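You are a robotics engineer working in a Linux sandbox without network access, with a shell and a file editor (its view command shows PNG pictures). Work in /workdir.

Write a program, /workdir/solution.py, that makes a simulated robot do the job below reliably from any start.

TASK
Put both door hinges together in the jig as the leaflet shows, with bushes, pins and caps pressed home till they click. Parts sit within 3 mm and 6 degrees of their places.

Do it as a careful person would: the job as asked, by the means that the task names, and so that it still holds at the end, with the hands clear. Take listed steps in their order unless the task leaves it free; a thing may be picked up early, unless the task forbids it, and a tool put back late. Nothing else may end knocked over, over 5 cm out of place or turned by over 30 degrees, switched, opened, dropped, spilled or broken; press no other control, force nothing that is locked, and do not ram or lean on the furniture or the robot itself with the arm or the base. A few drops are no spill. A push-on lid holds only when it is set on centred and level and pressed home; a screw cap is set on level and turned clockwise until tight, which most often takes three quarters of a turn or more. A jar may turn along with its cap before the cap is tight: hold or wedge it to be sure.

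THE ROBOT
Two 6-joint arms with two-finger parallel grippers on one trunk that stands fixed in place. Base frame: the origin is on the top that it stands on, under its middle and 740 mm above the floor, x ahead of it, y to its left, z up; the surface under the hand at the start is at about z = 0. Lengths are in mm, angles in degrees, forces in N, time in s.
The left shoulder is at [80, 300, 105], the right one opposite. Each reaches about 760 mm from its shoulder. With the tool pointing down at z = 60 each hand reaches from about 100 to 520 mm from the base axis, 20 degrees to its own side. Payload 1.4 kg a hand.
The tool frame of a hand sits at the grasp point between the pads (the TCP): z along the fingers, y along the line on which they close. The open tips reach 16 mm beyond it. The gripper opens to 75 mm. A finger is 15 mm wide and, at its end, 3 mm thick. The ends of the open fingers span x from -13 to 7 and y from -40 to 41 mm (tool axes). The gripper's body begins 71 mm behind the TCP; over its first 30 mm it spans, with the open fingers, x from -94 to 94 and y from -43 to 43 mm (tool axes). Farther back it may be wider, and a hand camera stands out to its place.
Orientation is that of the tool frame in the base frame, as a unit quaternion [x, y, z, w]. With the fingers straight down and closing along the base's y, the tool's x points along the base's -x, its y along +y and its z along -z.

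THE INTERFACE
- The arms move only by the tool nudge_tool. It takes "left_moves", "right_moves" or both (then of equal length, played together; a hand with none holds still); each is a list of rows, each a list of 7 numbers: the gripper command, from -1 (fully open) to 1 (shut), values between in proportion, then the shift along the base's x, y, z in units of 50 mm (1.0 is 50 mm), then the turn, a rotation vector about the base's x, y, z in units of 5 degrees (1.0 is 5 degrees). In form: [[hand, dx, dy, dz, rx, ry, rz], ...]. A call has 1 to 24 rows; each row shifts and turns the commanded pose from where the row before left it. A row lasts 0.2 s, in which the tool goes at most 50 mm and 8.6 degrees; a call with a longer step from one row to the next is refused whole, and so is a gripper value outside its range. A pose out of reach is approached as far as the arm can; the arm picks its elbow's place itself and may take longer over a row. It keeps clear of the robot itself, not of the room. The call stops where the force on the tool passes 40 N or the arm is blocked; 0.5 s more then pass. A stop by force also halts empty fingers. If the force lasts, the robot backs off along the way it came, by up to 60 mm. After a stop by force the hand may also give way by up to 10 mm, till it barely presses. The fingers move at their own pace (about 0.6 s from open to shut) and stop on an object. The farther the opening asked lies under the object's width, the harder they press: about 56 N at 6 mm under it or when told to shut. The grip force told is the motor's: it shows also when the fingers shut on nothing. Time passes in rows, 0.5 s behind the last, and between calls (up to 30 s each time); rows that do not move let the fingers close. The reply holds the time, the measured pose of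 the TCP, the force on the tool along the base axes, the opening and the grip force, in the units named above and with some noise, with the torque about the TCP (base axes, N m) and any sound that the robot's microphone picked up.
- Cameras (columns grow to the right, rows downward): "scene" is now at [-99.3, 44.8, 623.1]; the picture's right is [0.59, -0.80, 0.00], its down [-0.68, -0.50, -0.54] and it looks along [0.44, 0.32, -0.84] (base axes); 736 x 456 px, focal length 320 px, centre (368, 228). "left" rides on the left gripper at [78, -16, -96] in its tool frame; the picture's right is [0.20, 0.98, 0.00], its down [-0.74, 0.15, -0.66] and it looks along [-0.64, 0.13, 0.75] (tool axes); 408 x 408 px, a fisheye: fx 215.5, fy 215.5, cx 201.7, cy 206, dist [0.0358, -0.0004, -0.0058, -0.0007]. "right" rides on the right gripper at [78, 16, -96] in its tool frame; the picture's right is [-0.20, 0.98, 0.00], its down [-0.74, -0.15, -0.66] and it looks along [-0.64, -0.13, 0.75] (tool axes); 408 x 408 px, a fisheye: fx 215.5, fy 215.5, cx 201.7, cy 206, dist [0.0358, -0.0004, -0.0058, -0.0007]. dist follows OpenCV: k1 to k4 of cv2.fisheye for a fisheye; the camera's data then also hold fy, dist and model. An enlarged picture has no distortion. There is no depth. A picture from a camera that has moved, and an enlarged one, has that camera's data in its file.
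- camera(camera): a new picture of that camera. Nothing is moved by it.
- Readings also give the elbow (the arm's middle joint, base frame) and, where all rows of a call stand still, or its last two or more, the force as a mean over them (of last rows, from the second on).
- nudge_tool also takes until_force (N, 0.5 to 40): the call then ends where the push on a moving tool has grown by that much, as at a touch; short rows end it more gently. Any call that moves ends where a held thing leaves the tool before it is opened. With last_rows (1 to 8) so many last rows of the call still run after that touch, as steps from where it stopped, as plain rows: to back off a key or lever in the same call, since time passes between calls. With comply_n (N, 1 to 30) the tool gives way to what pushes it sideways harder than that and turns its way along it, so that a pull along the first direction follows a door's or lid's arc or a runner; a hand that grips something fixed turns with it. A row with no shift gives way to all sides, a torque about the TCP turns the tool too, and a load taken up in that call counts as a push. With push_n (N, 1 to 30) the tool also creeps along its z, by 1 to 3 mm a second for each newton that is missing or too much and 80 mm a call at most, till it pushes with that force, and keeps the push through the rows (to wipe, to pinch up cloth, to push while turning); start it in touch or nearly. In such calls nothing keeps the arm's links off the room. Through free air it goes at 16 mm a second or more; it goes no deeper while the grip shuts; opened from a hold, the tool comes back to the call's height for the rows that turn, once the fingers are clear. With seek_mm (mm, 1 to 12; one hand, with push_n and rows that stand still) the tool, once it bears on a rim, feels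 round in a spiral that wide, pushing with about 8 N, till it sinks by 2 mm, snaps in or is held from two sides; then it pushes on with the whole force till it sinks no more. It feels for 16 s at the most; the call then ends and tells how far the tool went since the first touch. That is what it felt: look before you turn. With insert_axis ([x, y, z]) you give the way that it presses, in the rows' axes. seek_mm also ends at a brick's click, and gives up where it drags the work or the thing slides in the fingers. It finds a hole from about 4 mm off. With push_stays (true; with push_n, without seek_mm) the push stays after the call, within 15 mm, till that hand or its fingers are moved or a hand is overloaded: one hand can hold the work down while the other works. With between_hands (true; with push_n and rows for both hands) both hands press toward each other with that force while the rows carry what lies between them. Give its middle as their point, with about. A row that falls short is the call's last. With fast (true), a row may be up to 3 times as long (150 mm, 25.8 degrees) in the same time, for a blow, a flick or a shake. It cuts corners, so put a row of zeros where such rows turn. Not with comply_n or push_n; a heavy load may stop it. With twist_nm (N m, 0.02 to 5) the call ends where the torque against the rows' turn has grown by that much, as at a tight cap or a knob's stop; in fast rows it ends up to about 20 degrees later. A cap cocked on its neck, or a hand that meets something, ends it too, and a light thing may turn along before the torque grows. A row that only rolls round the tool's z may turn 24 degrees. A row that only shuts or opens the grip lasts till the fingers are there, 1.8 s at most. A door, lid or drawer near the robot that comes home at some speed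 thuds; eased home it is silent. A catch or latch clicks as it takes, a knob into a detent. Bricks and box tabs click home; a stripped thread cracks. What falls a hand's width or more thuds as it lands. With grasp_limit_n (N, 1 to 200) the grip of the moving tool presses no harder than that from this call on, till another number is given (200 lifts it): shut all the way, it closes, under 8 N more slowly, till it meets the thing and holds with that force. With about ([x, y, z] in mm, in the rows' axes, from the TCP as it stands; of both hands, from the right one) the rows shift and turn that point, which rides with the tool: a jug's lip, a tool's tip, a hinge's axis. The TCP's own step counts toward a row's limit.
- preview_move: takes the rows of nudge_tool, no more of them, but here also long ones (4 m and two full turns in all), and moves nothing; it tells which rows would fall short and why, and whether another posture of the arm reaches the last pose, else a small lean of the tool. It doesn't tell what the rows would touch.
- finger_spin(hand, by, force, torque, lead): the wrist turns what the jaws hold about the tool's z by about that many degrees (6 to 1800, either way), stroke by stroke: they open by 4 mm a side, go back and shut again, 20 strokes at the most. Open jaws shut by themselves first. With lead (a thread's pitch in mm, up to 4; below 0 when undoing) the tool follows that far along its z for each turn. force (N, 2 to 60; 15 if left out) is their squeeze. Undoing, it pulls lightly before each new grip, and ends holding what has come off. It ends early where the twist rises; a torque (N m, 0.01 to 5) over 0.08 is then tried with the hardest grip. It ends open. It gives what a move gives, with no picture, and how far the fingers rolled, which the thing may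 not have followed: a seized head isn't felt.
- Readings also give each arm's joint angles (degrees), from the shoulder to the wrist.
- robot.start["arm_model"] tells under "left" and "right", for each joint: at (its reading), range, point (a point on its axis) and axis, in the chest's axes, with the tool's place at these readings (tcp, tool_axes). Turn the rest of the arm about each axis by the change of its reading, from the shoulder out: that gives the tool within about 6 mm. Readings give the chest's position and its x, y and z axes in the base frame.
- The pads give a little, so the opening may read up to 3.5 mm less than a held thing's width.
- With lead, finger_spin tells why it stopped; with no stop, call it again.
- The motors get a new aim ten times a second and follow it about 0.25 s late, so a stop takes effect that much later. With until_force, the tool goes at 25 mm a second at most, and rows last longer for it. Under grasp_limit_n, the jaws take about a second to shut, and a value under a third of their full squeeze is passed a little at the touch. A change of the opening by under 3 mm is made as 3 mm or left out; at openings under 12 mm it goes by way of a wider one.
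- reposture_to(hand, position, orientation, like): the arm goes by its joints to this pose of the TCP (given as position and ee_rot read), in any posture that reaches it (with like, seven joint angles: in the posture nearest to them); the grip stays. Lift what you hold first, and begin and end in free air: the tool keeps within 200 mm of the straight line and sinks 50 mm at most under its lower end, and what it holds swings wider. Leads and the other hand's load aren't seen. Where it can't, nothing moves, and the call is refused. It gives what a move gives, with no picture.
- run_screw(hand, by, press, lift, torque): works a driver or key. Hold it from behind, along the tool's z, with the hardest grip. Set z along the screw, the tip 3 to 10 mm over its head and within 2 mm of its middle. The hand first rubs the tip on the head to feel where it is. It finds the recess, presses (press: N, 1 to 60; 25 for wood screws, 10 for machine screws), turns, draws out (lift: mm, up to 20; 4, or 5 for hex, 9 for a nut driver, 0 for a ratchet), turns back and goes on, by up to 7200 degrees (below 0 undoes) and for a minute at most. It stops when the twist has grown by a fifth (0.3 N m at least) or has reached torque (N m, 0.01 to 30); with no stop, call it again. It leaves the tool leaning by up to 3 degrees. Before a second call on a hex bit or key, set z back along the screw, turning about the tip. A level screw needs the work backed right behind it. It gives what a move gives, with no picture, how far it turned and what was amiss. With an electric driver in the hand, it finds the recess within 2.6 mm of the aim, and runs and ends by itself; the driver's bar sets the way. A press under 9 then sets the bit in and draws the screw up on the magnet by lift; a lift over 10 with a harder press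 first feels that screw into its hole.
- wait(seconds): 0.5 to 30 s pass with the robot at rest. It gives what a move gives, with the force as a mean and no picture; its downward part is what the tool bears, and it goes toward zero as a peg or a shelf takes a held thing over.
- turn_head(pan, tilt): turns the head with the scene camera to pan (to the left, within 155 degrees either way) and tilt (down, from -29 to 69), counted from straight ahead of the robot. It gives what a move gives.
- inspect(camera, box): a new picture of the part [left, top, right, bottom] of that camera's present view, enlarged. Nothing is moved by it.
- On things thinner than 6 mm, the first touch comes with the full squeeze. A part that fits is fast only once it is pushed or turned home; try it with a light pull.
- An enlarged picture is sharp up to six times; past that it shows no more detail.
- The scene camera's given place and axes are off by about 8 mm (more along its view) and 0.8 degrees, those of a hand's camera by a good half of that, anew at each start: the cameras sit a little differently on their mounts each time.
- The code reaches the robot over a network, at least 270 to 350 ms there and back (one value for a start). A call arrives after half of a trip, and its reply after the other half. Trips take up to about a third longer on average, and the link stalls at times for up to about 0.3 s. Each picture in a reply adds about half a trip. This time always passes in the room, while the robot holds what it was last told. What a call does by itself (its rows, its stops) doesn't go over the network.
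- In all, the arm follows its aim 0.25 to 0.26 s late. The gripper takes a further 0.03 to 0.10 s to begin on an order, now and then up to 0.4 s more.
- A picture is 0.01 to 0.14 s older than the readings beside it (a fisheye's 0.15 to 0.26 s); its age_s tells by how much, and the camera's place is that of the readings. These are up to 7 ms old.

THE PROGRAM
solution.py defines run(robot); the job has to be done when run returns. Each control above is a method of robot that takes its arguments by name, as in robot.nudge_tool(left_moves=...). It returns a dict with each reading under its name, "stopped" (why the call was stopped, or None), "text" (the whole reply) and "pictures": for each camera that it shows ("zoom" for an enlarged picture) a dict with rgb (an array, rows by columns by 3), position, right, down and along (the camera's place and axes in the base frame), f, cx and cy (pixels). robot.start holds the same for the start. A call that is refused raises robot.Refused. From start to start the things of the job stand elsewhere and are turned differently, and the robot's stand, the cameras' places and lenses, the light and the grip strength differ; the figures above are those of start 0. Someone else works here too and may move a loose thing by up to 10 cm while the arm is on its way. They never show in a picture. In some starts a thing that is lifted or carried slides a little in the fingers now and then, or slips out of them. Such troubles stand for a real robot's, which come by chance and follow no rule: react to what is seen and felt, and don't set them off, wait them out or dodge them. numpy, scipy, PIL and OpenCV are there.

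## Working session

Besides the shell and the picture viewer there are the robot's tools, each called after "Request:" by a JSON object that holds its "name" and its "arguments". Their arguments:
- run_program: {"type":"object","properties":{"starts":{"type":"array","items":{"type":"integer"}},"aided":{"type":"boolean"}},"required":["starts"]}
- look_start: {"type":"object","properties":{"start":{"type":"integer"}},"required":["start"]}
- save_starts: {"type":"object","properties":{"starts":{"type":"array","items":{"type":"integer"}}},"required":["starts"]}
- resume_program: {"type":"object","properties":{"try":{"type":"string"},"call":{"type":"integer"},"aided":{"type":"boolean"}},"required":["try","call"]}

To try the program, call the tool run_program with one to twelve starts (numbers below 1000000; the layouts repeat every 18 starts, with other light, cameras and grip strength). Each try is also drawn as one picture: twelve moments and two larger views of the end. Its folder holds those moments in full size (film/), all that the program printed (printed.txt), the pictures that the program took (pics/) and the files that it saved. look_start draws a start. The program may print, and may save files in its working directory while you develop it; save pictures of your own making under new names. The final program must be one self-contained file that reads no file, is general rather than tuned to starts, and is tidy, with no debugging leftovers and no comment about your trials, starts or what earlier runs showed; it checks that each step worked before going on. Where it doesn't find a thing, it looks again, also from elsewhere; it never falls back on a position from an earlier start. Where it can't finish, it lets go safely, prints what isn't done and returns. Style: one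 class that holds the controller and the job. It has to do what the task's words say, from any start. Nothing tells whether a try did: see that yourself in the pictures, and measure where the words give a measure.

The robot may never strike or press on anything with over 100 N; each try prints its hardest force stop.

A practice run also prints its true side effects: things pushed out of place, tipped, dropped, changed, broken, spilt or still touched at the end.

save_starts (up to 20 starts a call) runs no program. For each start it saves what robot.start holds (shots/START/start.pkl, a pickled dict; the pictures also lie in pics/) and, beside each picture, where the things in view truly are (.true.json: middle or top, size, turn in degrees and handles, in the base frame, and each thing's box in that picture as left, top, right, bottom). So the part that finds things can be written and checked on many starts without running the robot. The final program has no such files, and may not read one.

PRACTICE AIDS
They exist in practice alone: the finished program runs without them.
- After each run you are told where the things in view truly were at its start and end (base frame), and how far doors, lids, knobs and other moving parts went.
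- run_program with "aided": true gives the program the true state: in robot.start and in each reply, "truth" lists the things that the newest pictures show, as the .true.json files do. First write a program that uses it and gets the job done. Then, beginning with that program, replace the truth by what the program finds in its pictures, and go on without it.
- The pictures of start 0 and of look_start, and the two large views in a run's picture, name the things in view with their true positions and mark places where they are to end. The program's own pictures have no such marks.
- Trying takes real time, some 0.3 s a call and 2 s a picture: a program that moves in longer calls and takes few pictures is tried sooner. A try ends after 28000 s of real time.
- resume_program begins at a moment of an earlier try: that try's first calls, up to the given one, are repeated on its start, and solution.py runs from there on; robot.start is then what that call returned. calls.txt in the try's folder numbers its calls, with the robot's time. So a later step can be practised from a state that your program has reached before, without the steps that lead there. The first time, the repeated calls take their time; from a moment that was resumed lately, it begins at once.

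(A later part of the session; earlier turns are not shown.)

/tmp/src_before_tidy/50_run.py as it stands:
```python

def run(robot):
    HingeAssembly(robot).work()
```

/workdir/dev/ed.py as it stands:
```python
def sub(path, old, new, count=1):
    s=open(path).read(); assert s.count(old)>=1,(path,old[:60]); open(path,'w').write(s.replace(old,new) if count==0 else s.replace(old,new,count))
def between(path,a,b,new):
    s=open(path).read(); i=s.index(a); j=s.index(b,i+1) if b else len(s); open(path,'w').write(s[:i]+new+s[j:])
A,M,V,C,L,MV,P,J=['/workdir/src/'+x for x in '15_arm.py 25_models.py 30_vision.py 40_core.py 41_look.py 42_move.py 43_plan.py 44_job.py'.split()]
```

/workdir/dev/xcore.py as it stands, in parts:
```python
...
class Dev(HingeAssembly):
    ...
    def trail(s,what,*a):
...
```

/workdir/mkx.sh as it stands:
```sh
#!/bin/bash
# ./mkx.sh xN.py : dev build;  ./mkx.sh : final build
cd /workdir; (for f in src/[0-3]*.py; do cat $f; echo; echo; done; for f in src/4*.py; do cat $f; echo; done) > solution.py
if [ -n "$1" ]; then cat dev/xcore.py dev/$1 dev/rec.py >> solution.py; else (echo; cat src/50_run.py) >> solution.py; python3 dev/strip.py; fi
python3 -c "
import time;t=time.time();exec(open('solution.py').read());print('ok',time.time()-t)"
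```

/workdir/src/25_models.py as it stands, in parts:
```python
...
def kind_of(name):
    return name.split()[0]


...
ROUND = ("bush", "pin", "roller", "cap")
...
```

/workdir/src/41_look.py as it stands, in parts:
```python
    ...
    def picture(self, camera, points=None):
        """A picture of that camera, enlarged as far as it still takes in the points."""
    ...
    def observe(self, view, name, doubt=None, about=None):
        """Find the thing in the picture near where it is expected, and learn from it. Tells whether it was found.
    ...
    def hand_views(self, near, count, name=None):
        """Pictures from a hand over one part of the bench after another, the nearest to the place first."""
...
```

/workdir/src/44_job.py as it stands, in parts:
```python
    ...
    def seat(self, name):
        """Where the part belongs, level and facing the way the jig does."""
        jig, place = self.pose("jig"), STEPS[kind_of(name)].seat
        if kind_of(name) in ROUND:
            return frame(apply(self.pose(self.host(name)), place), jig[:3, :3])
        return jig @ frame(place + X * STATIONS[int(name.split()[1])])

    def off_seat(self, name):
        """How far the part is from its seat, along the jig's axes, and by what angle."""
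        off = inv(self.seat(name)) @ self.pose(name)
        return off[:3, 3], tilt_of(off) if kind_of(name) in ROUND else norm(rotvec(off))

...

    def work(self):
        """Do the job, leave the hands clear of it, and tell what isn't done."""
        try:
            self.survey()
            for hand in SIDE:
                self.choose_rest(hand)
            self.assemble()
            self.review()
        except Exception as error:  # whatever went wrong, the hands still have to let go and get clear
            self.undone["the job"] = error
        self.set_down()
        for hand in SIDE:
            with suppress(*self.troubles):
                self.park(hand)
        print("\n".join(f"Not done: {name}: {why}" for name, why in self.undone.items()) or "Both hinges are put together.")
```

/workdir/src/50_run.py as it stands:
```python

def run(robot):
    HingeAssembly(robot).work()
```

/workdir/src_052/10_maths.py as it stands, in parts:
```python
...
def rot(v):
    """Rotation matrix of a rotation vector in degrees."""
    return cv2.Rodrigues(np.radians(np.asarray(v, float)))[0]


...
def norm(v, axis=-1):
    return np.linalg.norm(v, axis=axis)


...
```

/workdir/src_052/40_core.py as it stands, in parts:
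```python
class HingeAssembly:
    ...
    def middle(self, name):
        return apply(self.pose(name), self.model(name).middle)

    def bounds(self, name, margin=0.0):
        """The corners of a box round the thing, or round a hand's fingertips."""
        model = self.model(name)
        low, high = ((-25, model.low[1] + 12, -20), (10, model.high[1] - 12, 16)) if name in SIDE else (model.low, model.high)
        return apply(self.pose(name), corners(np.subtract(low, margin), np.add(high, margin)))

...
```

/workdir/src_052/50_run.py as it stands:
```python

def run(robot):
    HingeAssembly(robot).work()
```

View /workdir/view/a.png

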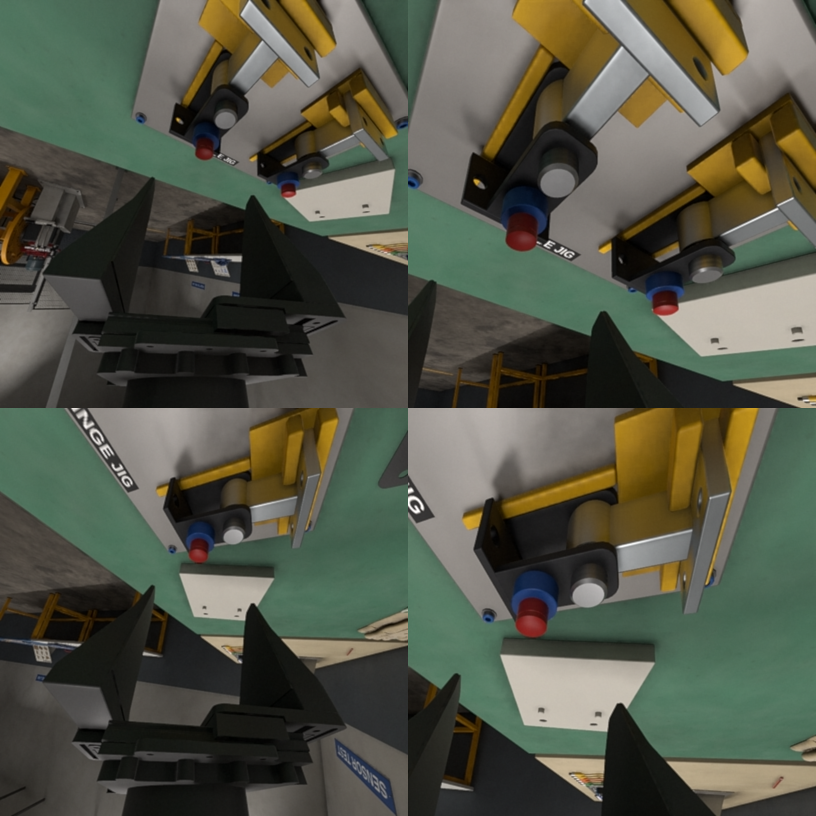

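```bash
cd /workdir; cat src/44_job.py | head -330
```

```text
    # --------------------------------------------------------------- the job
    def park(self, hand):
        """Take the arm to its rest, or to another one where it can't get there."""
        arm = self.arms[hand]
        for _ in range(3):
            if not arm.parked:
                try:
                    self.go(hand, forward(hand, arm.rest))
                    arm.parked = True
                except RuntimeError:
                    self.choose_rest(hand)
        if not arm.parked:
            raise RuntimeError(f"the {hand} arm doesn't get out of the way")

    def take_turn(self, hand):
        """Clear the other arm away. A hand's first turn begins with looks at its fingers and the jig, to learn its errors."""
        self.park(OTHER[hand])
        arm, self.active = self.arms[hand], hand
        arm.parked = False
        if arm.known:
            return
        arm.known, arm.opening = True, 40.0
        tools = np.vstack([self.stances(apply(self.pose("jig"), (x, 20, 0)), (125,)) for x in (-60, 0, 60)])
        costs, postures = self.costs(hand, tools[:, None], 40), backward(hand, tools)
        fingers_seen = False
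        for _ in range(3):
            if costs.min() < np.inf:
                self.go(hand, tools[costs.argmin()])
            if not fingers_seen:
                self.grip(hand, 40)
                fingers_seen = self.observe(self.picture(hand, self.bounds(hand, 10)), hand)
            if costs.min() < np.inf:
                self.observe(self.picture(hand, apply(self.pose("jig"), corners((-100, -55, 12), (100, 80, 35)))), "jig")
                costs += 12 * np.exp(-(norm(postures - postures[costs.argmin()]) / 70) ** 2)

    def host(self, name):
        """The thing that takes the part."""
        host = STEPS[kind_of(name)].host
        return host if host == "jig" else f"{host} {name.split()[1]}"

    def seat(self, name):
        """Where the part belongs, level and facing the way the jig does."""
        jig, place = self.pose("jig"), STEPS[kind_of(name)].seat
        if kind_of(name) in ROUND:
            return frame(apply(self.pose(self.host(name)), place), jig[:3, :3])
        return jig @ frame(place + X * STATIONS[int(name.split()[1])])

    def off_seat(self, name):
        """How far the part is from its seat, along the jig's axes, and by what angle."""
        off = inv(self.seat(name)) @ self.pose(name)
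        return off[:3, 3], tilt_of(off) if kind_of(name) in ROUND else norm(rotvec(off))

    def has_clicked(self, name):
        return STEPS[kind_of(name)].proud > 0 and self.clicks > self.nodes[name].clicks

    def is_placed(self, name):
        """Whether the part sits in its seat, or over it where it has yet to be pressed. A body comes down with its fork."""
        shift, angle = self.off_seat(name)
        if self.has_clicked(name):
            return norm(shift) < 7
        if kind_of(name) == "body" and name.replace("body", "fork") in self.riders(name):
            return norm(shift[:2]) < 4 and shift[2] < 9 and angle < 10
        return norm(shift[:2]) < 2.2 and -2 < shift[2] < 2 + STEPS[kind_of(name)].proud and angle < 5

    def has_entered(self, name):
        """Whether the part is so far into or onto its host that lifting it might lift that too."""
        shift, angle = self.off_seat(name)
        if kind_of(name) == "fork":
            return norm(self.pose(name, self.host(name))[:3, 3]) < 26 and shift[2] < 10 and angle < 25
        return kind_of(name) == "pin" and norm(shift[:2]) < 3 and shift[2] < 32

    def foot_room(self, name, stop):
        """How far the part keeps from the arms' feet at that stop on its way in."""
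        y, z, _ = STEPS[kind_of(name)].stops[stop]
        return foot_gap(apply(self.seat(name) @ frame((0, y, z)), self.model(name).dots)).min()

    def plan_carry(self, name, aside):
        """Choose a hand and a grip for the part that serve for its seat as well, or else for a place to regrip at."""
        way_up = self.way_up(name, self.pose(name))
        for steep in (False, True):
            grips = grips_of(kind_of(name), steep)
            snags = self.snags(name, self.pose(name), grips)
            here = {hand: snags + self.grip_costs(hand, name, grips, way_up, 14) for hand in SIDE}
            plan = self.best_carry(grips, here, {hand: self.seat_costs(hand, name, grips) for hand in SIDE})
            if plan.cost < DEAR and not aside:
                return plan
        plan.cost += aside * FAR
        return plan if self.has_entered(name) else min(plan, self.relay(name, grips, here), key=lambda option: option.cost)

    def pick(self, name, aside):
        """Go to the part, see that it is still there, grip it, check the grip by the fingers' opening, and lift it."""
        kind, pose, plan = kind_of(name), self.pose(name), self.plan_carry(name, aside)
        if plan.cost >= FAR:
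            self.lose(name, "can't be taken where it seems to lie")
        hand, arm = plan.hand, self.arms[plan.hand]
        self.trail("pick", name, hand, plan.cost, plan.width, rotvec(plan.grip @ DOWN4))
        if not arm.known:
            return self.take_turn(hand)
        self.take_turn(hand)
        arm.opening = plan.width + 14
        self.go(hand, backed(self.pose(name) @ plan.grip, self.way_up(name, pose)[1][2, 3] - pose[2, 3]))
        fallen = tilt_of(pose) > 20
        level = inv(self.pose(self.nodes[name].parent)) @ frame(self.middle(name)) if fallen else None
        turns, tips = fallen or kind not in ROUND, 0.3 if fallen else 1
        self.loosen(name, (1, 1, 0.2, 0.3, 0.3, 1), level)
        if not self.observe(self.picture(hand, self.bounds(name, 22)), name, (8, 8, 1, 2 * tips, 2 * tips, 10 * turns), level):
            self.lose(name, "isn't where it was")
        if self.room(hand, backward(hand, self.pose(name) @ plan.grip)[None], arm.opening, skip=name).min() < -3:
            raise RuntimeError(f"no room to take the {name} that way")
        self.line(hand, backed(self.pose(name) @ plan.grip, 17), 15)
        view = self.picture(hand, self.bounds(name, 6))
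        self.observe(view, hand)
        if not self.observe(view, name, 3 * np.array([1, 1, tips, tips, tips, turns]), level):
            self.lose(name, "isn't where it was")
        self.settle(hand, self.pose(name) @ plan.grip, 1.2)
        self.grip(hand, 0)
        arm.width = self.state[hand + "_gripper_width"]
        self.trail("gripped", arm.width, twist(plan.grip @ self.pose(name, hand)))
        if not max(plan.width - 4, plan.width / 2) < arm.width < plan.width + 2:
            self.grip(hand, max(arm.width, plan.width) + 12)
            self.loosen(name, (5, 5, 1, 2, 2, 8))
            raise RuntimeError(f"the grip on the {name} failed")
        self.take_hold(hand, name, plan.grip)
        arm.aside, arm.place, self.nodes[name].misses = plan.place is not None, plan.place, []
        if kind == "fork" and self.has_entered(name):
            return self.slide_home(hand, name)
        self.line(hand, shifted(self.pose(hand), 22 * Z), 6)
        self.lift(hand, max(20, FLOOR - self.bounds(name)[:, 2].min()))

    def take_hold(self, hand, name, grip):
        """Note that the part is in the hand: the pads have centred it between them and squared it up."""
        self.arms[hand].load = name
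        self.hand_over(name, hand)
        square = FAR if kind_of(name) in ROUND else 0.3
        self.loosen(name, (0.5, 5, 0.4, 5, 1, 5 * (square < 1)), frame(PAD))
        self.assume(name, hand, inv(grip), (FAR, 0.25, FAR, 0.6, FAR, square), apply(grip, PAD))

    def watch_load(self, view, name):
        """Observe the part in the hand, allowing for its having slid or swung between the pads."""
        self.loosen(name, 0.15 * SLIDE, frame(PAD))
        return any(self.observe(view, name, doubt * SLIDE, frame(PAD)) for doubt in (4, 10))

    def watch_seat(self, hand, name):
        """Look at the held part and at what is to take it."""
        around = apply(self.seat(name), corners((-25, -25, 0), (25, 25, STEPS[kind_of(name)].entry)))
        view = self.picture(hand, np.vstack([self.bounds(name, 4), around]))
        host = self.host(name)
        self.observe(view, "jig")
        if host != "jig" and not any(self.observe(view, host, doubt) for doubt in (None, (2, 2, 0.5, 2, 2, 2))):
            self.trail("!! unseen", host, self.nodes[host].absences)
            if self.nodes[host].absences > 2:
                self.lose(host, "has left its seat")
        seen = 0 or \
        self.watch_load(view, name)
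        if not seen:  # DEV
            self.trail("!! unseen", name)
        self.trail("off seat", *self.off_seat(name), "in hand", twist(self.pose(name, hand) @ DOWN4))

    def deliver(self, hand, name):
        """Take the held part to its seat or, where this grip doesn't allow that, to a place where it can be taken anew."""
        self.watch_load(self.picture(hand, self.bounds(name, 10)), name)
        self.trail("deliver", name)
        turns = np.array([flat(0, 0, 0, yaw) for yaw in range(0, 360 if kind_of(name) in ROUND else 1, 10)])
        count = np.ones(len(turns))
        grips = SimpleNamespace(pose=turns @ self.pose(hand, name), width=self.arms[hand].width * count,
                                dislike=0 * count, family=0 * count.astype(int))
        costs = self.seat_costs(hand, name, grips)
        if costs.min() < np.inf and not self.arms[hand].aside:
            return self.install(hand, name, turns[costs.argmin()])
        planned, self.arms[hand].place = self.arms[hand].place, None
        for gap in (0, 7, 14, 21):  # the fingertips may stand out under the part
            place = self.relay(name, grips, {hand: 0 * count}, planned, gap).place
            if place is not None:
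                break
        else:
            self.arms[hand].aside = False
            raise RuntimeError(f"no place to put the {name} down")
        way = self.way_up(name, place)
        goal = place @ grips.pose[self.grip_costs(hand, name, grips, way, 10).argmin()]
        self.go(hand, shifted(goal, way[1][:3, 3] - place[:3, 3]))
        self.line(hand, shifted(goal, 8 * Z))
        self.line(hand, shifted(goal, -2.5 * Z), 3, push=0)
        self.release(hand, None)
        self.loosen(name, (2, 2, 2, 3, 3, 3))
        lowest = apply(place, self.model(name).dots)[:, 2].min()
        self.assume(name, None, shifted(place, -Z * lowest), (FAR, FAR, 0.3, 0.3, 0.3, FAR))

    def feed(self, hand, goal, way, give, short):
        """Push the held part along the way to the tool's goal, and work it in with small circles where it catches.

        Tells whether it got there, or no more than so much short of it."""
        beyond = shifted(goal, give * way)
        self.line(hand, beyond, 2.5, push=0)
        u = unit(np.cross(way, (1, 1, 1) - way * sum(way)))
        for radius in (1.2, 2.4, 3.6, 0):
            lag = (goal[:3, 3] - self.pose(hand)[:3, 3]) @ way
            self.trail("feed", radius, "lag %.1f" % lag, self.pose(hand)[:3, 3] - goal[:3, 3], self.state[hand + "_ft_force"])
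            if lag < short or not radius:
                return lag < short
            circle = [radius * rot(way * angle) @ u for angle in range(0, 450, 45)] + [np.zeros(3)]
            self.follow(hand, backward(hand, np.array([shifted(beyond, step) for step in circle])), push=0)

    def install(self, hand, name, turn):
        """Line the held part up over its seat, feed it in and let go. Each time it catches, the aim is spread wider."""
        step, node = STEPS[kind_of(name)], self.nodes[name]

        def tool_for(y, z):
            radius = min(0.7 * np.sqrt(node.tries), 2) if node.tries % 3 == 2 and z >= step.stops[0][1] else 0
            spread = rot(Z * 137 * node.tries) @ X * radius * (1, kind_of(name) != "fork", 0)
            return self.seat(name) @ frame(spread + (0, y, z)) @ turn @ self.pose(hand, name)

        start = step.stops[0][0]
        self.go(hand, tool_for(start, step.hover))
        self.watch_seat(hand, name)
        for _ in range(4):
            for _ in range(3):
                self.settle(hand, tool_for(start, step.entry + 3), 0.7)
                self.watch_seat(hand, name)
                if norm((tool_for(start, step.entry + 3) - self.pose(hand))[:2, 3]) < 0.8:
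                    break
            node.clicks = self.clicks
            last = (start, step.entry + 3)
            for y, z, short in step.stops:
                way = self.seat(name)[:3, :3] @ unit(np.r_[0, y - last[0], z - last[1]])
                if not self.feed(hand, tool_for(y, z), way, step.give, short + 0.1 * min(node.tries, 8)):
                    break
                last = (y, z)
            else:
                if kind_of(name) not in ROUND:
                    self.watch_seat(hand, name)
                if kind_of(name) in ROUND or norm(self.off_seat(name)[0][:2]) < 4.5 and self.off_seat(name)[1] < 6:
                    self.release(hand, self.host(name))
                    return self.settle_in(hand, name)
            node.tries += 1
            along = self.off_seat(name)[0][1]
            if self.has_entered(name) and (kind_of(name) == "pin" or last != step.stops[0][:2] and along > -4):
                break
            self.line(hand, shifted(self.pose(hand), self.seat(name)[:3, 1] * min(start - along, 0) * (start < 0)), 5)
            self.line(hand, tool_for(start, step.entry + 4), 5)
        self.arms[hand].aside = node.tries % 12 >= 8 and not self.riders(name)[1:]
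        raise RuntimeError(f"the {name} doesn't go in")

    def slide_home(self, hand, name):
        """Bring a held fork that is on its knuckle already down between the rails and up to its stop."""
        self.watch_seat(hand, name)
        shift, seat = self.off_seat(name)[0], self.seat(name)
        self.line(hand, seat @ frame(shift.clip((0, -FAR, 0), (0, -2, FAR))) @ self.pose(hand, name), 2.5, push=0)
        for place, way in (((0, min(shift[1], -2), 0), -Z), ((0, 0, 0), seat[:3, 1])):
            self.feed(hand, seat @ frame(place) @ self.pose(hand, name), way, 2.5, 1.2)
        self.release(hand, self.host(name))
        for part in (self.host(name), name):
            self.settle_in(hand, part)

    def release(self, hand, parent):
        """Ease off, open the fingers and draw them up."""
        self.follow(hand, [self.true_joints(hand)], push=0)
        self.let_go(hand, parent)
        self.grip(hand, self.arms[hand].width + 8)
        self.lift(hand, 24)

    def settle_in(self, hand, name):
        """See where the part that was let go has come to rest."""
        step, host = STEPS[kind_of(name)], self.host(name)
        snaps = step.proud > 0 and not self.has_clicked(name)
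        rest = inv(self.pose(host)) @ shifted(self.seat(name), Z * step.rest * snaps)
        height, tilt = (3.2, 1.7) if snaps else (0.2, 0.2)
        self.declare(name, host, rest, (0.8, 0.8, height, tilt, tilt, 1.5 * (kind_of(name) not in ROUND)))
        if not self.inspect(hand, name) and not self.has_clicked(name):
            self.lose(name, "isn't in its seat")

    def inspect(self, hand, name):
        """Look at a part in the jig, at first close to its seat and then more widely. Tells whether it was found."""
        view = self.picture(hand, self.bounds(name, 14))
        for thing in dict.fromkeys(("jig", self.host(name))):
            self.observe(view, thing)
        doubt = np.array([3, 3, 5, 6, 6, 5 * (kind_of(name) not in ROUND)])
        found = any(self.observe(view, name, times * doubt) for times in (1, 2.5))
        self.trail("rests", name, found, *self.off_seat(name))
        return found

    def press(self, name):
        """Press the part with the fingertips, harder and harder, till it clicks."""
        step, model = STEPS[kind_of(name)], self.model(name)
        axes = np.array([pointing(yaw, pitch) for yaw in range(0, 360, 10) for pitch in range(-35, 46, 5)])
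        tips = np.c_[-0.6 - 6.9 * np.clip(axes[:, 2, 0] / 0.15, -1, 1), np.zeros(len(axes)), np.full(len(axes), 16)]
        tools = np.array([frame(model.high[2] * Z - R @ tip, R) for R, tip in zip(axes, tips)])
        way = np.array([shifted(self.seat(name), Z * z) for z in (0, step.proud + 10)])
        costs = {hand: self.costs(hand, way @ tools[:, None], step.tips, name) + 25 * axes[:, 2, 0] ** 2
                 + norm((backward(hand, way[1] @ tools) - self.true_joints(hand)) * JOINT_WEIGHT) / 10 for hand in SIDE}
        hand = min(SIDE, key=lambda hand: costs[hand].min())
        if costs[hand].min() == np.inf:
            raise RuntimeError(f"no way to press the {name}")
        tool = tools[costs[hand].argmin()]
        self.take_turn(hand)
        moved = norm((backward(hand, way[1] @ tool) - self.true_joints(hand)) * JOINT_WEIGHT)
        self.arms[hand].opening = step.tips
        self.go(hand, way[1] @ tool)
        if moved > 15:
            self.inspect(hand, name)
        shift = self.off_seat(name)[0] * (0.5, 0.5, 1)
        touch = self.seat(name) @ frame(shift) @ tool
        self.settle(hand, shifted(touch, 3.5 * Z), 1.0)
        self.line(hand, touch, 2.5, push=3)
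        force = 10.0
        for _ in range(16):
            if self.has_clicked(name) or self.state[hand + "_ft_force"][2] > 32:
                break
            touch[2, 3] = min(touch[2, 3], self.pose(hand)[2, 3])
            self.follow(hand, [backward(hand, touch)] * 3, push=force)
            self.trail("press", int(force), self.pose(hand)[:3, 3] - (self.seat(name) @ tool)[:3, 3], self.state[hand + "_ft_force"], self.state.get("heard"))
            force += 7 if force < 24 else 4 * (force < 28 or touch[2, 3] - self.pose(hand)[2, 3] < 2)
        touch[2, 3] = self.pose(hand)[2, 3]
        self.follow(hand, [backward(hand, touch)] * 2, push=0)
        self.lift(hand, 22)
        if self.has_clicked(name):
            return self.settle_in(hand, name)
        self.loosen(name, (0.3, 0.3, step.proud / 2, 1, 1, 0))
        self.inspect(hand, name)

    def recover(self):
        """After trouble, get the working hand clear of what is under it. A part that has entered its host stays there."""
        hand = self.active
        if hand:
            name = self.arms[hand].load
            if name and self.has_entered(name):
                self.release(hand, self.host(name))
                self.loosen(name, (1, 1, 2, 1, 1, 1))
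                self.inspect(hand, name)
            for _ in range(3):
                with suppress(RuntimeError):
```

```bash
cd /workdir; sed -n 331,440p src/44_job.py
```

```text
                    self.lift(hand, float(np.clip(FLOOR + 20 - self.pose(hand)[2, 3], 0, 60)))
                if not self.back_away(hand):
                    break

    def fit(self, name, aside=False):
        """Do whatever the part needs next until it is in its place or, with aside, out of the jig."""
        trouble, last, presses, host = None, "too many tries", 0, self.host(name)
        self.nodes[name].clicks = self.clicks
        for _ in range(30):
            if host != "jig" and (self.is_lost(host) or norm(self.off_seat(host)[0]) > 10):
                self.set_down()
                self.fit(host)
            try:
                if trouble:
                    trouble = None
                    self.recover()
                holder = next((hand for hand, arm in self.arms.items() if arm.load == name), None)
                if holder:
                    self.deliver(holder, name)
                elif self.is_lost(name):
                    if not self.find_again(name):
                        last = "it can't be found"
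                        break
                elif aside and not self.top_at(self.middle(name)):
                    return
                elif aside or not self.is_placed(name):
                    self.pick(name, aside)
                elif STEPS[kind_of(name)].proud and not self.has_clicked(name):
                    if presses == 6:
                        last = "it doesn't click"
                        break
                    self.press(name)
                    presses += 1
                else:
                    return
            except self.troubles as error:
                trouble = last = error
                self.trail("!!", name, error)
        raise RuntimeError(last)

    def swap_stations(self):
        """From now on the leaves and bushes meant for one station are meant for the other."""
        swap = {f"{kind} {i}": f"{kind} {1 - i}" for kind in ("body", "bush", "fork") for i in (0, 1)}
        self.nodes = {swap.get(name, name): node for name, node in self.nodes.items()}
        for node in self.nodes.values():
            node.parent = swap.get(node.parent, node.parent)

    def lift_across(self, station):
        """Where an arm's foot bars the fork's slide, put the fork on at the other station and swap the two bodies."""
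        other = 1 - station
        self.fit(f"fork {other}")
        self.hand_over(f"fork {other}", f"body {other}")
        self.fit(f"body {station}", aside=True)
        self.swap_stations()
        self.fit(f"body {station}")
        self.loosen(f"fork {station}", (1, 3, 1, 2, 1, 2))
        self.inspect(self.active, f"fork {station}")
        self.fit(f"fork {station}")
        self.fit(f"body {other}")

    def set_down(self):
        """Put whatever a hand holds on a free spot of the bench, or failing that straight down, and get clear of it."""
        for attempt in range(5):
            with suppress(*self.troubles):
                self.recover()
                for hand, arm in self.arms.items():
                    if arm.load and attempt < 3:
                        arm.aside = True
                        self.deliver(hand, arm.load)
                    elif arm.load:
                        lowest = apply(self.pose(arm.load), self.model(arm.load).dots)[:, 2].min()
                        self.ask("nudge_tool", until_force=12, **{hand + "_moves": [[1, 0, 0, -lowest / 1000, 0, 0, 0]] * 20})
                        arm.aim = self.reading(hand)
                        self.release(hand, None)
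                return

    def is_missing(self, name):
        """Whether the part was given up before it got into its place."""
        return name in self.undone and (self.is_lost(name) or not self.is_placed(name))

    def assemble(self):
        """Work through the leaflet. A part that fails gets another try after its twin, and a last one at the end."""
        order = [f"{kind} {station}" for kind in STEPS for station in (0, 1, 0)] + PARTS
        for k, name in enumerate(order):
            if name in order[:k] and not self.is_missing(name):
                continue
            del self.nodes[name].misses[1:]
            try:
                if name == "fork 0" and not self.undone:
                    for barred in (0, 1):
                        if self.foot_room(f"fork {barred}", 0) < 3 and self.foot_room(f"fork {barred}", -1) > SEAT_ROOM:
                            self.lift_across(barred)
                if any(part[-1] == name[-1] and self.is_missing(part) for part in PARTS[:PARTS.index(name)]):
                    raise RuntimeError("a step before it isn't done")
                if kind_of(name) == "fork" and self.foot_room(name, -1) <= SEAT_ROOM:
                    raise RuntimeError("the block that an arm stands on takes up its seat")
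                self.fit(name)
                self.undone.pop(name, None)
                self.trail("DONE", name, self.state["clock"])
            except self.troubles as error:
                self.undone[name] = error
                self.trail("FAILED", name, error)
                self.set_down()

    def review(self):
        """Look once more at each finished hinge, and note the parts that have left their places."""
        for station in (0, 1):
            if f"cap {station}" not in self.undone:
                for view in self.hand_views(self.middle(f"fork {station}"), 1):
                    view = self.picture(view.source, np.vstack([self.bounds(f"{kind} {station}", 10) for kind in STEPS]))
```

```bash
cd /workdir; grep -n -A8 "^def foot_gap" solution.py; grep -n "FEET" solution.py | head -3; grep -n -A14 '"fork": *solid\|"fork": *model\|^def fork\|fork=' src/25_models.py | head -60; grep -n -A12 "^STEPS" solution.py; grep -n -B1 -A3 "self.watch_load(view, name)" solution.py
```

```text
222:def foot_gap(P):
223-    """How far points lie outside the blocks that the arms stand on."""
224-    out = np.stack([np.abs(P[..., 0] - 60) - 36, np.abs(np.abs(P[..., 1]) - 300) - 100, P[..., 2] - 53], -1)
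225-    return norm(out.clip(0)) + out.max(-1).clip(None, 0)
226-
227-
228-def own_room(hand, joints, opening):
229-    """How many mm the arm keeps from its own shoulder and upper arm, from both arms' feet and from the head's mast."""
230-    frames, balls = chain(hand, joints), arm_balls(hand, opening)
423:FEET = shape([turned([(58, 0), (58, 14)], "steel", spacing=20)]
1042:        tops = [SHAPES["jig"], SHAPES["board"]] * (near is not None) + [FEET] * (kind in LOOKS)
1043:        for other, at in self.screens(view, name) + [(FEET, inv(self.pose(view.camera)))]:
24:def fork_shape():
25-    lug = [(s * (7.2 + 7.8 * np.cos(a)), 6.2 + 7.8 * np.sin(a)) for s in (-1, 1) for a in np.linspace(0, np.pi / 2, 5)]
26-    lug += [(-15, -45.3), (15, -45.3)]
27-    return shape([slab(lug, 0, 4.9, "dark", 0.5), slab(lug, 39.1, 44, "dark", 0.5),
28-                  block((-15, 15), (-50, -45.3), (0, 44), "dark", 0.5),
29-                  turned([(4, 44), (4, 64.4), (3.4, 65)], "steel", at=(0, -28.1), spacing=2.0)]
30-                 + [block((s * 15, s * 29), (-50, -45.3), (8.3, 44), "dark", 0.5) for s in (-1, 1)]
31-                 + [rim((0, 0, z), 6.1, n, "dark") for z, n in ((0, -Z), (4.9, Z), (39.1, -Z), (44, Z))]
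32-                 + [rim((x, y, 26.4), 4.4, n, "dark") for x in (-21, 21) for y, n in ((-50, -Y), (-45.3, Y))])
33-
34-
35-def leaflet_shape():
36-    """The sheet alone gives the outline; the prop behind it only takes up room."""
37-    sheet = [(x, y, z) for x in (-210, 210) for y, z in ((-96, 0), (-95, 0), (38, 265))]
38-    prop = [(x, y, z) for x in (-210, 210) for y, z in ((-90, 0), (96, 0), (38, 255))]
549:STEPS = {
550-    "body": step_of("jig", (0, 15.2, PAD_TOP), 42, 17.5, [(0, 13.5, 1.6), (0, 0, 7.5)], 2.5),
551-    "bush": step_of("body", (0, 0, 3.8), 46, 26.2, [(0, 22.5, 1.4), (0, 10, 5)], 2.0, 14, 1.2, 14),
552-    "fork": step_of("body", (0, 15.2, PLATE_TOP), 50, 6, [(-32, 0, 2.2), (-16, 0, 3), (0, 0, 1.2)], 2.5),
553-    "pin": step_of("fork", (0, 0, 0.5), 64, 43.5, [(0, 40, 1.4), (0, 33.5, 1.6), (0, 27, 3)], 3.0, 34, 25),
554-    "roller": step_of("fork", (0, -28.1, 44), 34, 21, [(0, 17, 1.5), (0, 4, 5)], 2.0),
555-    "cap": step_of("fork", (0, -28.1, 56), 24, 9, [(0, 5, 1.8)], 2.5, 9, 3),
556-}
557-PARTS = [f"{kind} {station}" for kind in STEPS for station in (0, 1)]
558-
559-
560-# -------------------------------------------------------------------- vision
561-FAR = 1e5  # stands for "no limit"
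1785-                self.lose(host, "has left its seat")
1786:        self.watch_load(view, name)
1787-
1788-    def deliver(self, hand, name):
1789-        """Take the held part to its seat or, where this grip doesn't allow that, to a place where it can be taken anew."""
```

```bash
cd /workdir; cp -r src src_056; python3 - <<'E'
exec(open('dev/ed.py').read())
s=open(J).read()
a=s.index("    def review(self):"); b=s.index("    def work(self):")
new='''    def is_in_place(self, view, name):
        """Whether the part is seen in the picture, within 3 mm and 6 degrees of its seat."""
        found = self.observe(view, name, (3, 3, 1, 1, 1, 4 * (kind_of(name) not in ROUND)))
        shift, angle = self.off_seat(name)
        self.trail("review", name, found, shift, angle)
        return found and max(norm(shift[:2]), abs(shift[2])) <= 3 and angle <= 6

    def review(self, station):
        """Look at a finished hinge, from up to four places, and note the parts that aren't seen where they belong."""
        names = [f"{kind} {station}" for kind in ("body", "fork", "roller", "cap")]
        box = np.vstack([self.bounds(name, 10) for name in names])
        body = self.middle(names[0])
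        for place in [self.middle(names[1])] + [body + 30 * rot(Z * turn) @ X for turn in (0, 120, 240)]:
            for view in self.hand_views(place, 1):
                close = self.picture(view.source, box)
                self.observe(close, "jig")
                names = [name for name in names if not self.is_in_place(close, name)]
            if not names:
                return
        self.undone.update(dict.fromkeys(names, "it isn't seen in its place at the end"))

'''
s=s[:a]+new+s[b:]
s=s.replace('''            self.review()
''','''            for station in (0, 1):
                if f"cap {station}" not in self.undone:
                    self.review(station)
''')
open(J,'w').write(s)
E
cat dev/x5.py; cat dev/xcore.py | head -50; grep -h "review" runs/050_start*/log.txt | cut -c1-110 | awk '{print $3,$5}' | sort | uniq -c; grep -n -A16 "def stances" src/*.py; grep -n -A10 "^def hides" src/*.py
```

```text
WATCHDOG=2400; PATIENCE=10
def main(robot):
    d=Dev(robot)
    try: d.work()
    except (RuntimeError,Abort) as e: print('!! GAVE UP',repr(e)); _tb.print_exc(file=__import__('sys').stdout)
    print('!! undone',{k:str(v) for k,v in d.undone.items() if 'before' not in str(v)})

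class Abort(BaseException): pass
class Dev(HingeAssembly):
    errors=0
    def trail(s,what,*a):
        if what=='observe':
            view,name,prior,fit,surprise=a
            print('   #%d see %-9s found %.2f n %3d holes %.2f surprise %4.1f'%(len(s.robot.log)-1,name,fit.found,fit.count,fit.holes,surprise),twist(inv(prior)@fit.pose) if surprise>=0 else (s.pose(view.camera)@fit.pose)[:3,3])
            s.robot.note('observe',name,prior,fit.pose,fit.found,{n:s.pose(n,view.camera) for n in s.things()+list(SIDE)},s.state[view.source+'_gripper_width'] if view.source in SIDE else 0,view.camera)
        else: print('#%d'%(len(s.robot.log)-1),what,*a)
        if what in('DONE','FAILED'): s.errors=0
        if what in('pick','seek','deliver') or what.startswith('!!'):
            import zlib,pickle
            s.robot.note('state',zlib.compress(pickle.dumps({**{k:v for k,v in vars(s).items() if k not in('robot','undone','troubles')},'bench':np.uint8(s.bench*255),'state':{k:v for k,v in s.state.items() if k!='pictures'}})))
        if what.startswith('!!'):
            s.errors+=1
            if s.errors>=globals().get('PATIENCE',5): raise RuntimeError('patience %s'%(a,))
class Dropper(Dev):
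    """opens the fingers once for each chosen part somewhere on its way"""
    def send(s,hand,aims,check=False):
        arm=s.arms[hand]; name=arm.load
        if check and name in s.todrop and not arm.aside and len(aims)>5:
            s.todrop.remove(name); k=int(s.rng.uniform(.05,1)**1.5*(len(aims)-3))+1
            if k>1: super().send(hand,aims[:k-1],check)
            rows=[]; last=arm.aim
            for j,aim in enumerate(aims[k-1:k+2]):
                rows.append([float(v) for v in np.r_[1-(arm.width+14)/37.5,np.clip((aim-last)[:3,3]/50,-.55,.55),np.clip(rotvec(aim@inv(last))/5,-.95,.95)]])
                last=frame(last[:3,3]+50*np.array(rows[-1][1:4]),rot(5*np.array(rows[-1][4:]))@last[:3,:3])
            s.ask('nudge_tool',**{hand+'_moves':rows}); arm.aim=last; s.trail('DROPPED',name,s.middle(name))
            return super().send(hand,[arm.aim])
        return super().send(hand,aims,check)
     22 body True
     22 cap True
     22 fork True
     22 roller True
src/43_plan.py:193:    def stances(self, point, heights):
src/43_plan.py-194-        """Tool poses above a point from which the hand's camera sees it."""
src/43_plan.py-195-        return np.array([frame(np.r_[point[:2], z], pointing(yaw, pitch)) for z in heights
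src/43_plan.py-196-                         for pitch in (-15, 0, 15, 30) for yaw in range(0, 360, 20)])
src/43_plan.py-197-
src/43_plan.py-198-    def choose_rest(self, hand):
src/43_plan.py-199-        """Find the posture in which the arm is least in the way of the work."""
src/43_plan.py-200-        arm, far = self.arms[hand], foot(OTHER[hand])
src/43_plan.py-201-        tools = np.array([outward(hand, turn, r, z, pitch)
src/43_plan.py-202-                          for r, z, pitch in ((200, 150, 0), (300, 150, 10), (400, 150, 25)) for turn in range(-150, 151, 10)])
src/43_plan.py-203-        postures = np.vstack([self.true_joints(hand), backward(hand, tools)])
src/43_plan.py-204-        balls = arm_balls(hand, 40)
src/43_plan.py-205-        P = place_balls(chain(hand, postures), balls)
src/43_plan.py-206-        work = [self.middle(name) for name in self.things() if name != "leaflet" and norm(self.middle(name) - far) < 720]
src/43_plan.py-207-        rods = [rod for p in work for rod in ((p, p + 250 * Z), (p + 250 * Z, far + 250 * Z))]
src/43_plan.py-208-        cost = sum(np.exp(-(rod_distance(P, a, b) - balls[:, 4]) / 50).sum(1) for a, b in rods)
src/43_plan.py-209-        cost = cost + norm((postures - postures[0]) * JOINT_WEIGHT) / 100
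src/15_arm.py:153:def hides(hand, tools, point):
src/15_arm.py-154-    """For each tool pose, how much the arm or the mast stands between the hand's camera and the point, from 0 to 1."""
src/15_arm.py-155-    balls, eyes = arm_balls(hand, 75), (tools @ MOUNT[hand])[:, None, :3, 3]
src/15_arm.py-156-    balls = balls[balls[:, 0] < 3]
src/15_arm.py-157-    gap = (rod_distance(place_balls(chain(hand, backward(hand, tools)), balls), eyes, point) - balls[:, 4]).min(1)
src/15_arm.py-158-    gap = np.minimum(gap, rod_distance(np.linspace(*POLE[:2], 30), eyes, point).min(1) - POLE[2])
src/15_arm.py-159-    return np.clip(1 - gap / 40, 0, 1)
```

```bash
cd /workdir; cat > dev/x9.py <<'E'
WATCHDOG=2400; PATIENCE=10
class Doubter(Dev):
    looks={}
    def is_in_place(s,view,name):
        ok=super().is_in_place(view,name); s.looks[name]=s.looks.get(name,0)+1
        print('   verdict',name,s.looks[name],ok)
        return ok and s.looks[name]>3
def main(robot):
    d=Doubter(robot)
    try: d.work()
    except (RuntimeError,Abort) as e: print('!! GAVE UP',repr(e)); _tb.print_exc(file=__import__('sys').stdout)
    print('!! undone',{k:str(v) for k,v in d.undone.items() if 'before' not in str(v)})
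E
./mkx.sh x9.py
```

```text
ok 0.8423733711242676
```

Request:
{"name": "run_program", "arguments": {"starts": [171,179,180,181,183,184]}}

```text
start 171: the program ran to its end; ended at 932 s after 546 calls; force stops 0; side effects: none; picture: runs/057_start171/film.png
truly, at the start (base frame, mm): body leaf middle [81.0, 80.0, 22.0], turned 92.0 degrees; forked door leaf middle [366.0, 108.0, 33.0], turned 95.0 degrees; stop roller middle [301.0, 545.0, 28.0], turned -105.0 degrees; body leaf middle [199.0, 45.0, 22.0], turned 60.0 degrees; forked door leaf middle [344.0, 17.0, 33.0], turned 100.0 degrees; stop roller middle [224.0, 566.0, 28.0], turned -105.0 degrees; hinge bush middle [314.0, 594.0, 36.0], turned -105.0 degrees; hinge pin middle [327.0, 642.0, 32.0], turned -105.0 degrees; roller cap middle [289.0, 497.0, 29.0], turned -105.0 degrees; hinge bush middle [237.0, 614.0, 36.0], turned -105.0 degrees; hinge pin middle [250.0, 662.0, 32.0], turned -105.0 degrees; roller cap middle [211.0, 517.0, 29.0], turned -105.0 degrees; hinge parts board middle [269.0, 580.0, 15.0], turned 75.0 degrees
truly, at the end (base frame, mm): body leaf middle [190.0, 360.0, 40.0], turned 90.0 degrees; forked door leaf middle [228.0, 360.0, 45.0], turned 91.0 degrees; stop roller middle [238.0, 240.0, 62.0], turned -151.0 degrees; body leaf middle [190.0, 240.0, 40.0], turned 90.0 degrees; forked door leaf middle [228.0, 240.0, 45.0], turned 90.0 degrees; stop roller middle [238.0, 360.0, 62.0], turned -115.0 degrees; hinge bush middle [210.0, 360.0, 36.0], turned -101.0 degrees; hinge pin middle [210.0, 240.0, 40.0], turned -151.0 degrees; roller cap middle [238.0, 360.0, 75.0], turned -119.0 degrees; hinge pin middle [210.0, 360.0, 40.0], turned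 -121.0 degrees; roller cap middle [238.0, 240.0, 75.0], turned -170.0 degrees; work gloves middle [-149.0, 762.0, 13.0], turned 82.0 degrees; hinge parts board middle [270.0, 579.0, 15.0], turned 75.0 degrees; leaflet middle [-137.0, 275.0, 133.0], turned 93.0 degrees
!! undone {}
real 730 s, cpu 294 s, 547 calls

start 179: the program ran to its end; ended at 651 s after 458 calls; force stops 0; side effects: none; picture: runs/057_start179/film.png
truly, at the start (base frame, mm): body leaf middle [117.0, -56.0, 22.0], turned -41.0 degrees; forked door leaf middle [2.0, -174.0, 33.0], turned -22.0 degrees; stop roller middle [408.0, -436.0, 28.0], turned 131.0 degrees; body leaf middle [155.0, 124.0, 22.0], turned -50.0 degrees; forked door leaf middle [-71.0, -70.0, 33.0], turned -46.0 degrees; stop roller middle [468.0, -383.0, 28.0], turned 131.0 degrees; hinge bush middle [441.0, -473.0, 36.0], turned 131.0 degrees; hinge pin middle [473.0, -511.0, 32.0], turned 131.0 degrees; roller cap middle [375.0, -398.0, 29.0], turned 131.0 degrees; hinge bush middle [501.0, -421.0, 36.0], turned 131.0 degrees; hinge pin middle [534.0, -458.0, 32.0], turned 131.0 degrees; roller cap middle [435.0, -345.0, 29.0], turned 131.0 degrees; leaflet middle [514.0, 8.0, 133.0], turned -42.0 degrees; hinge parts board middle [454.0, -428.0, 15.0], turned -49.0 degrees
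truly, at the end (base frame, mm): body leaf middle [212.0, -128.0, 40.0], turned -45.0 degrees; forked door leaf middle [185.0, -154.0, 45.0], turned -45.0 degrees; stop roller middle [263.0, -246.0, 62.0], turned -157.0 degrees; body leaf middle [297.0, -212.0, 40.0], turned -45.0 degrees; forked door leaf middle [270.0, -239.0, 45.0], turned -45.0 degrees; stop roller middle [178.0, -161.0, 62.0], turned 74.0 degrees; hinge pin middle [198.0, -142.0, 40.0], turned -167.0 degrees; roller cap middle [178.0, -161.0, 75.0], turned -177.0 degrees; hinge pin middle [283.0, -226.0, 40.0], turned 162.0 degrees; roller cap middle [263.0, -246.0, 75.0], turned 143.0 degrees; hinge parts board middle [454.0, -428.0, 15.0], turned -49.0 degrees
!! undone {}
real 404 s, cpu 82 s, 459 calls

start 180: the program ran to its end; ended at 774 s after 499 calls; force stops 0; side effects: none; picture: runs/057_start180/film.png
truly, at the start (base frame, mm): body leaf middle [82.0, 121.0, 22.0], turned 122.0 degrees; forked door leaf middle [346.0, 115.0, 33.0], turned 62.0 degrees; stop roller middle [347.0, 545.0, 28.0], turned -89.0 degrees; body leaf middle [136.0, -45.0, 22.0], turned 84.0 degrees; forked door leaf middle [344.0, -7.0, 33.0], turned 61.0 degrees; stop roller middle [267.0, 543.0, 28.0], turned -89.0 degrees; hinge bush middle [346.0, 595.0, 36.0], turned -89.0 degrees; hinge pin middle [345.0, 645.0, 32.0], turned -89.0 degrees; roller cap middle [349.0, 495.0, 29.0], turned -89.0 degrees; hinge bush middle [266.0, 593.0, 36.0], turned -89.0 degrees; hinge pin middle [265.0, 643.0, 32.0], turned -89.0 degrees; roller cap middle [269.0, 493.0, 29.0], turned -89.0 degrees; hinge parts board middle [307.0, 569.0, 15.0], turned 91.0 degrees
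truly, at the end (base frame, mm): body leaf middle [190.0, 240.0, 40.0], turned 90.0 degrees; forked door leaf middle [228.0, 240.0, 45.0], turned 90.0 degrees; stop roller middle [238.0, 360.0, 62.0], turned -89.0 degrees; body leaf middle [190.0, 360.0, 40.0], turned 90.0 degrees; forked door leaf middle [228.0, 360.0, 45.0], turned 90.0 degrees; stop roller middle [238.0, 240.0, 62.0], turned -139.0 degrees; hinge bush middle [210.0, 360.0, 36.0], turned -64.0 degrees; hinge pin middle [210.0, 240.0, 40.0], turned -148.0 degrees; roller cap middle [238.0, 360.0, 75.0], turned -69.0 degrees; hinge bush middle [210.0, 240.0, 36.0], turned -150.0 degrees; hinge pin middle [210.0, 360.0, 40.0], turned -98.0 degrees; roller cap middle [238.0, 240.0, 75.0], turned -128.0 degrees; work gloves middle [-149.0, 762.0, 13.0], turned 82.0 degrees; hinge parts board middle [307.0, 569.0, 15.0], turned 91.0 degrees; leaflet middle [-143.0, 291.0, 133.0], turned 87.0 degrees
!! undone {}
real 521 s, cpu 142 s, 500 calls

start 181: the program ran to its end; ended at 745 s after 496 calls; force stops 0; side effects: none; picture: runs/057_start181/film.png
truly, at the start (base frame, mm): body leaf middle [286.0, 191.0, 22.0], turned -93.0 degrees; forked door leaf middle [26.0, 162.0, 33.0], turned -68.0 degrees; stop roller middle [210.0, -361.0, 28.0], turned 120.0 degrees; body leaf middle [289.0, 295.0, 22.0], turned -125.0 degrees; forked door leaf middle [152.0, 156.0, 33.0], turned -55.0 degrees; stop roller middle [279.0, -320.0, 28.0], turned 120.0 degrees; hinge bush middle [235.0, -404.0, 36.0], turned 120.0 degrees; hinge pin middle [260.0, -447.0, 32.0], turned 120.0 degrees; roller cap middle [185.0, -317.0, 29.0], turned 120.0 degrees; hinge bush middle [304.0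, -364.0, 36.0], turned 120.0 degrees; hinge pin middle [329.0, -407.0, 32.0], turned 120.0 degrees; roller cap middle [254.0, -277.0, 29.0], turned 120.0 degrees; hinge parts board middle [257.0, -362.0, 15.0], turned -60.0 degrees; leaflet middle [510.0, -56.0, 133.0], turned -95.0 degrees; work gloves middle [549.0, -512.0, 13.0], turned -98.0 degrees
truly, at the end (base frame, mm): body leaf middle [209.0, -110.0, 40.0], turned -90.0 degrees; forked door leaf middle [172.0, 10.0, 45.0], turned -90.0 degrees; stop roller middle [162.0, -110.0, 62.0], turned -143.0 degrees; body leaf middle [210.0, 10.0, 40.0], turned -90.0 degrees; forked door leaf middle [172.0, -110.0, 45.0], turned -89.0 degrees; stop roller middle [162.0, 10.0, 62.0], turned 179.0 degrees; hinge pin middle [190.0, -110.0, 40.0], turned -159.0 degrees; roller cap middle [162.0, 10.0, 75.0], turned -130.0 degrees; hinge pin middle [190.0, 10.0, 40.0], turned -150.0 degrees; roller cap middle [162.0, -110.0, 75.0], turned -151.0 degrees
!! undone {}
real 462 s, cpu 100 s, 497 calls

start 183: the program ran to its end; ended at 725 s after 501 calls; force stops 0; side effects: none; picture: runs/057_start183/film.png
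truly, at the start (base frame, mm): body leaf middle [130.0, 27.0, 22.0], turned -47.0 degrees; forked door leaf middle [-114.0, -151.0, 33.0], turned -73.0 degrees; stop roller middle [289.0, -498.0, 28.0], turned 145.0 degrees; body leaf middle [44.0, 134.0, 22.0], turned -87.0 degrees; forked door leaf middle [-181.0, -50.0, 33.0], turned -23.0 degrees; stop roller middle [335.0, -432.0, 28.0], turned 145.0 degrees; hinge bush middle [330.0, -527.0, 36.0], turned 145.0 degrees; hinge pin middle [372.0, -555.0, 32.0], turned 145.0 degrees; roller cap middle [248.0, -470.0, 29.0], turned 145.0 degrees; hinge bush middle [376.0, -461.0, 36.0], turned 145.0 degrees; hinge pin middle [417.0, -489.0, 32.0], turned 145.0 degrees; roller cap middle [294.0, -404.0, 29.0], turned 145.0 degrees; hinge parts board middle [333.0, -479.0, 15.0], turned -35.0 degrees; leaflet middle [341.0, 90.0, 133.0], turned -37.0 degrees
truly, at the end (base frame, mm): body leaf middle [226.0, -213.0, 40.0], turned -45.0 degrees; forked door leaf middle [199.0, -239.0, 45.0], turned -45.0 degrees; stop roller middle [192.0, -246.0, 62.0], turned -96.0 degrees; body leaf middle [141.0, -128.0, 40.0], turned -45.0 degrees; forked door leaf middle [114.0, -154.0, 45.0], turned -44.0 degrees; stop roller middle [108.0, -162.0, 62.0], turned -127.0 degrees; hinge pin middle [127.0, -141.0, 40.0], turned -126.0 degrees; roller cap middle [192.0, -246.0, 75.0], turned -166.0 degrees; hinge pin middle [212.0, -226.0, 40.0], turned -166.0 degrees; roller cap middle [107.0, -161.0, 75.0], turned -146.0 degrees; hinge parts board middle [333.0, -479.0, 15.0], turned -35.0 degrees; leaflet middle [341.0, 90.0, 133.0], turned -37.0 degrees
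!! undone {}
real 456 s, cpu 97 s, 502 calls

start 184: the program ran to its end; ended at 707 s after 481 calls; force stops 0; side effects: none; picture: runs/057_start184/film.png
truly, at the start (base frame, mm): body leaf middle [302.0, -5.0, 22.0], turned -63.0 degrees; forked door leaf middle [104.0, 77.0, 33.0], turned -81.0 degrees; stop roller middle [147.0, -484.0, 28.0], turned 121.0 degrees; body leaf middle [299.0, 133.0, 22.0], turned -130.0 degrees; forked door leaf middle [147.0, 194.0, 33.0], turned -63.0 degrees; stop roller middle [216.0, -443.0, 28.0], turned 121.0 degrees; hinge bush middle [173.0, -527.0, 36.0], turned 121.0 degrees; hinge pin middle [199.0, -570.0, 32.0], turned 121.0 degrees; roller cap middle [122.0, -441.0, 29.0], turned 121.0 degrees; hinge bush middle [242.0, -486.0, 36.0], turned 121.0 degrees; hinge pin middle [267.0, -529.0, 32.0], turned 121.0 degrees; leaflet middle [532.0, -132.0, 133.0], turned -99.0 degrees; hinge parts board middle [194.0, -485.0, 15.0], turned -59.0 degrees; work gloves middle [549.0, -612.0, 13.0], turned -98.0 degrees
truly, at the end (base frame, mm): body leaf middle [210.0, -210.0, 40.0], turned -90.0 degrees; forked door leaf middle [172.0, -90.0, 45.0], turned -90.0 degrees; stop roller middle [162.0, -90.0, 62.0], turned -129.0 degrees; body leaf middle [210.0, -90.0, 40.0], turned -90.0 degrees; forked door leaf middle [172.0, -210.0, 45.0], turned -90.0 degrees; stop roller middle [162.0, -210.0, 62.0], turned -161.0 degrees; hinge pin middle [190.0, -90.0, 40.0], turned -141.0 degrees; roller cap middle [162.0, -90.0, 75.0], turned -92.0 degrees; hinge pin middle [190.0, -210.0, 40.0], turned -180.0 degrees; roller cap middle [162.0, -210.0, 75.0], turned -141.0 degrees
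!! undone {}
real 426 s, cpu 86 s, 482 calls
```

```bash
cd /workdir; grep -h verdict runs/057_start*/log.txt | awk '{print $2,$5}' | sort | uniq -c; grep -B3 "verdict.*False" runs/057_start*/log.txt | cut -c1-150 | head -30; for s in 171 179 180 181 183 184; do echo "== $s"; grep -E "!!|FAILED|seek" runs/057_start$s/log.txt | cut -c1-110 | head -22; done
```

```text
     48 body True
     48 cap True
     48 fork True
      3 roller False
     45 roller True
runs/057_start181/log.txt-   #483 see roller 1  found 0.00 n   0 holes 0.00 surprise  0.0 [0. 0. 0. 0. 0. 0.]
runs/057_start181/log.txt-   #483 see roller 1  found 0.00 n   0 holes 0.00 surprise  0.0 [0. 0. 0. 0. 0. 0.]
runs/057_start181/log.txt-#483 review roller 1 False [-0.01  0.45  0.05] 0.4649734002941893
runs/057_start181/log.txt:   verdict roller 1 2 False
--
runs/057_start184/log.txt-   #452 see roller 0  found 0.00 n   0 holes 0.00 surprise  0.0 [0. 0. 0. 0. 0. 0.]
runs/057_start184/log.txt-   #452 see roller 0  found 0.00 n   0 holes 0.00 surprise  0.0 [0. 0. 0. 0. 0. 0.]
runs/057_start184/log.txt-#452 review roller 0 False [ 0.15  0.26 -0.11] 0.21373889328081755
runs/057_start184/log.txt:   verdict roller 0 2 False
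--
runs/057_start184/log.txt-   #468 see roller 1  found 0.84 n  14 holes 0.33 surprise  8.7 [-0.13 -1.1   4.8   0.02  0.05  0.02]
runs/057_start184/log.txt-   #468 see roller 1  found 0.85 n  14 holes 0.33 surprise  2.7 [-0.26 -1.39  5.79 -0.16  0.42  0.  ]
runs/057_start184/log.txt-#468 review roller 1 False [0.26 0.31 0.01] 0.06358481271747272
runs/057_start184/log.txt:   verdict roller 1 2 False
== 171
#25 !! body 0 the body 0 isn't where it was
#28 seek body 0
#38 !! body 0 the body 0 slipped out
#41 seek body 0
#48 seek body 0
#55 seek body 0
#62 seek body 0
#70 seek body 0
#78 seek body 0
#85 seek body 0
#276 !! fork 1 the fork 1 slipped out
#279 seek fork 1
!! undone {}
== 179
!! undone {}
== 180
#71 !! body 1 the body 1 slipped out
#74 seek body 1
#81 seek body 1
!! undone {}
== 181
#63 !! body 1 the body 1 slipped out
#66 seek body 1
#252 !! unseen body 1 0
!! undone {}
== 183
!! undone {}
== 184
!! undone {}
```

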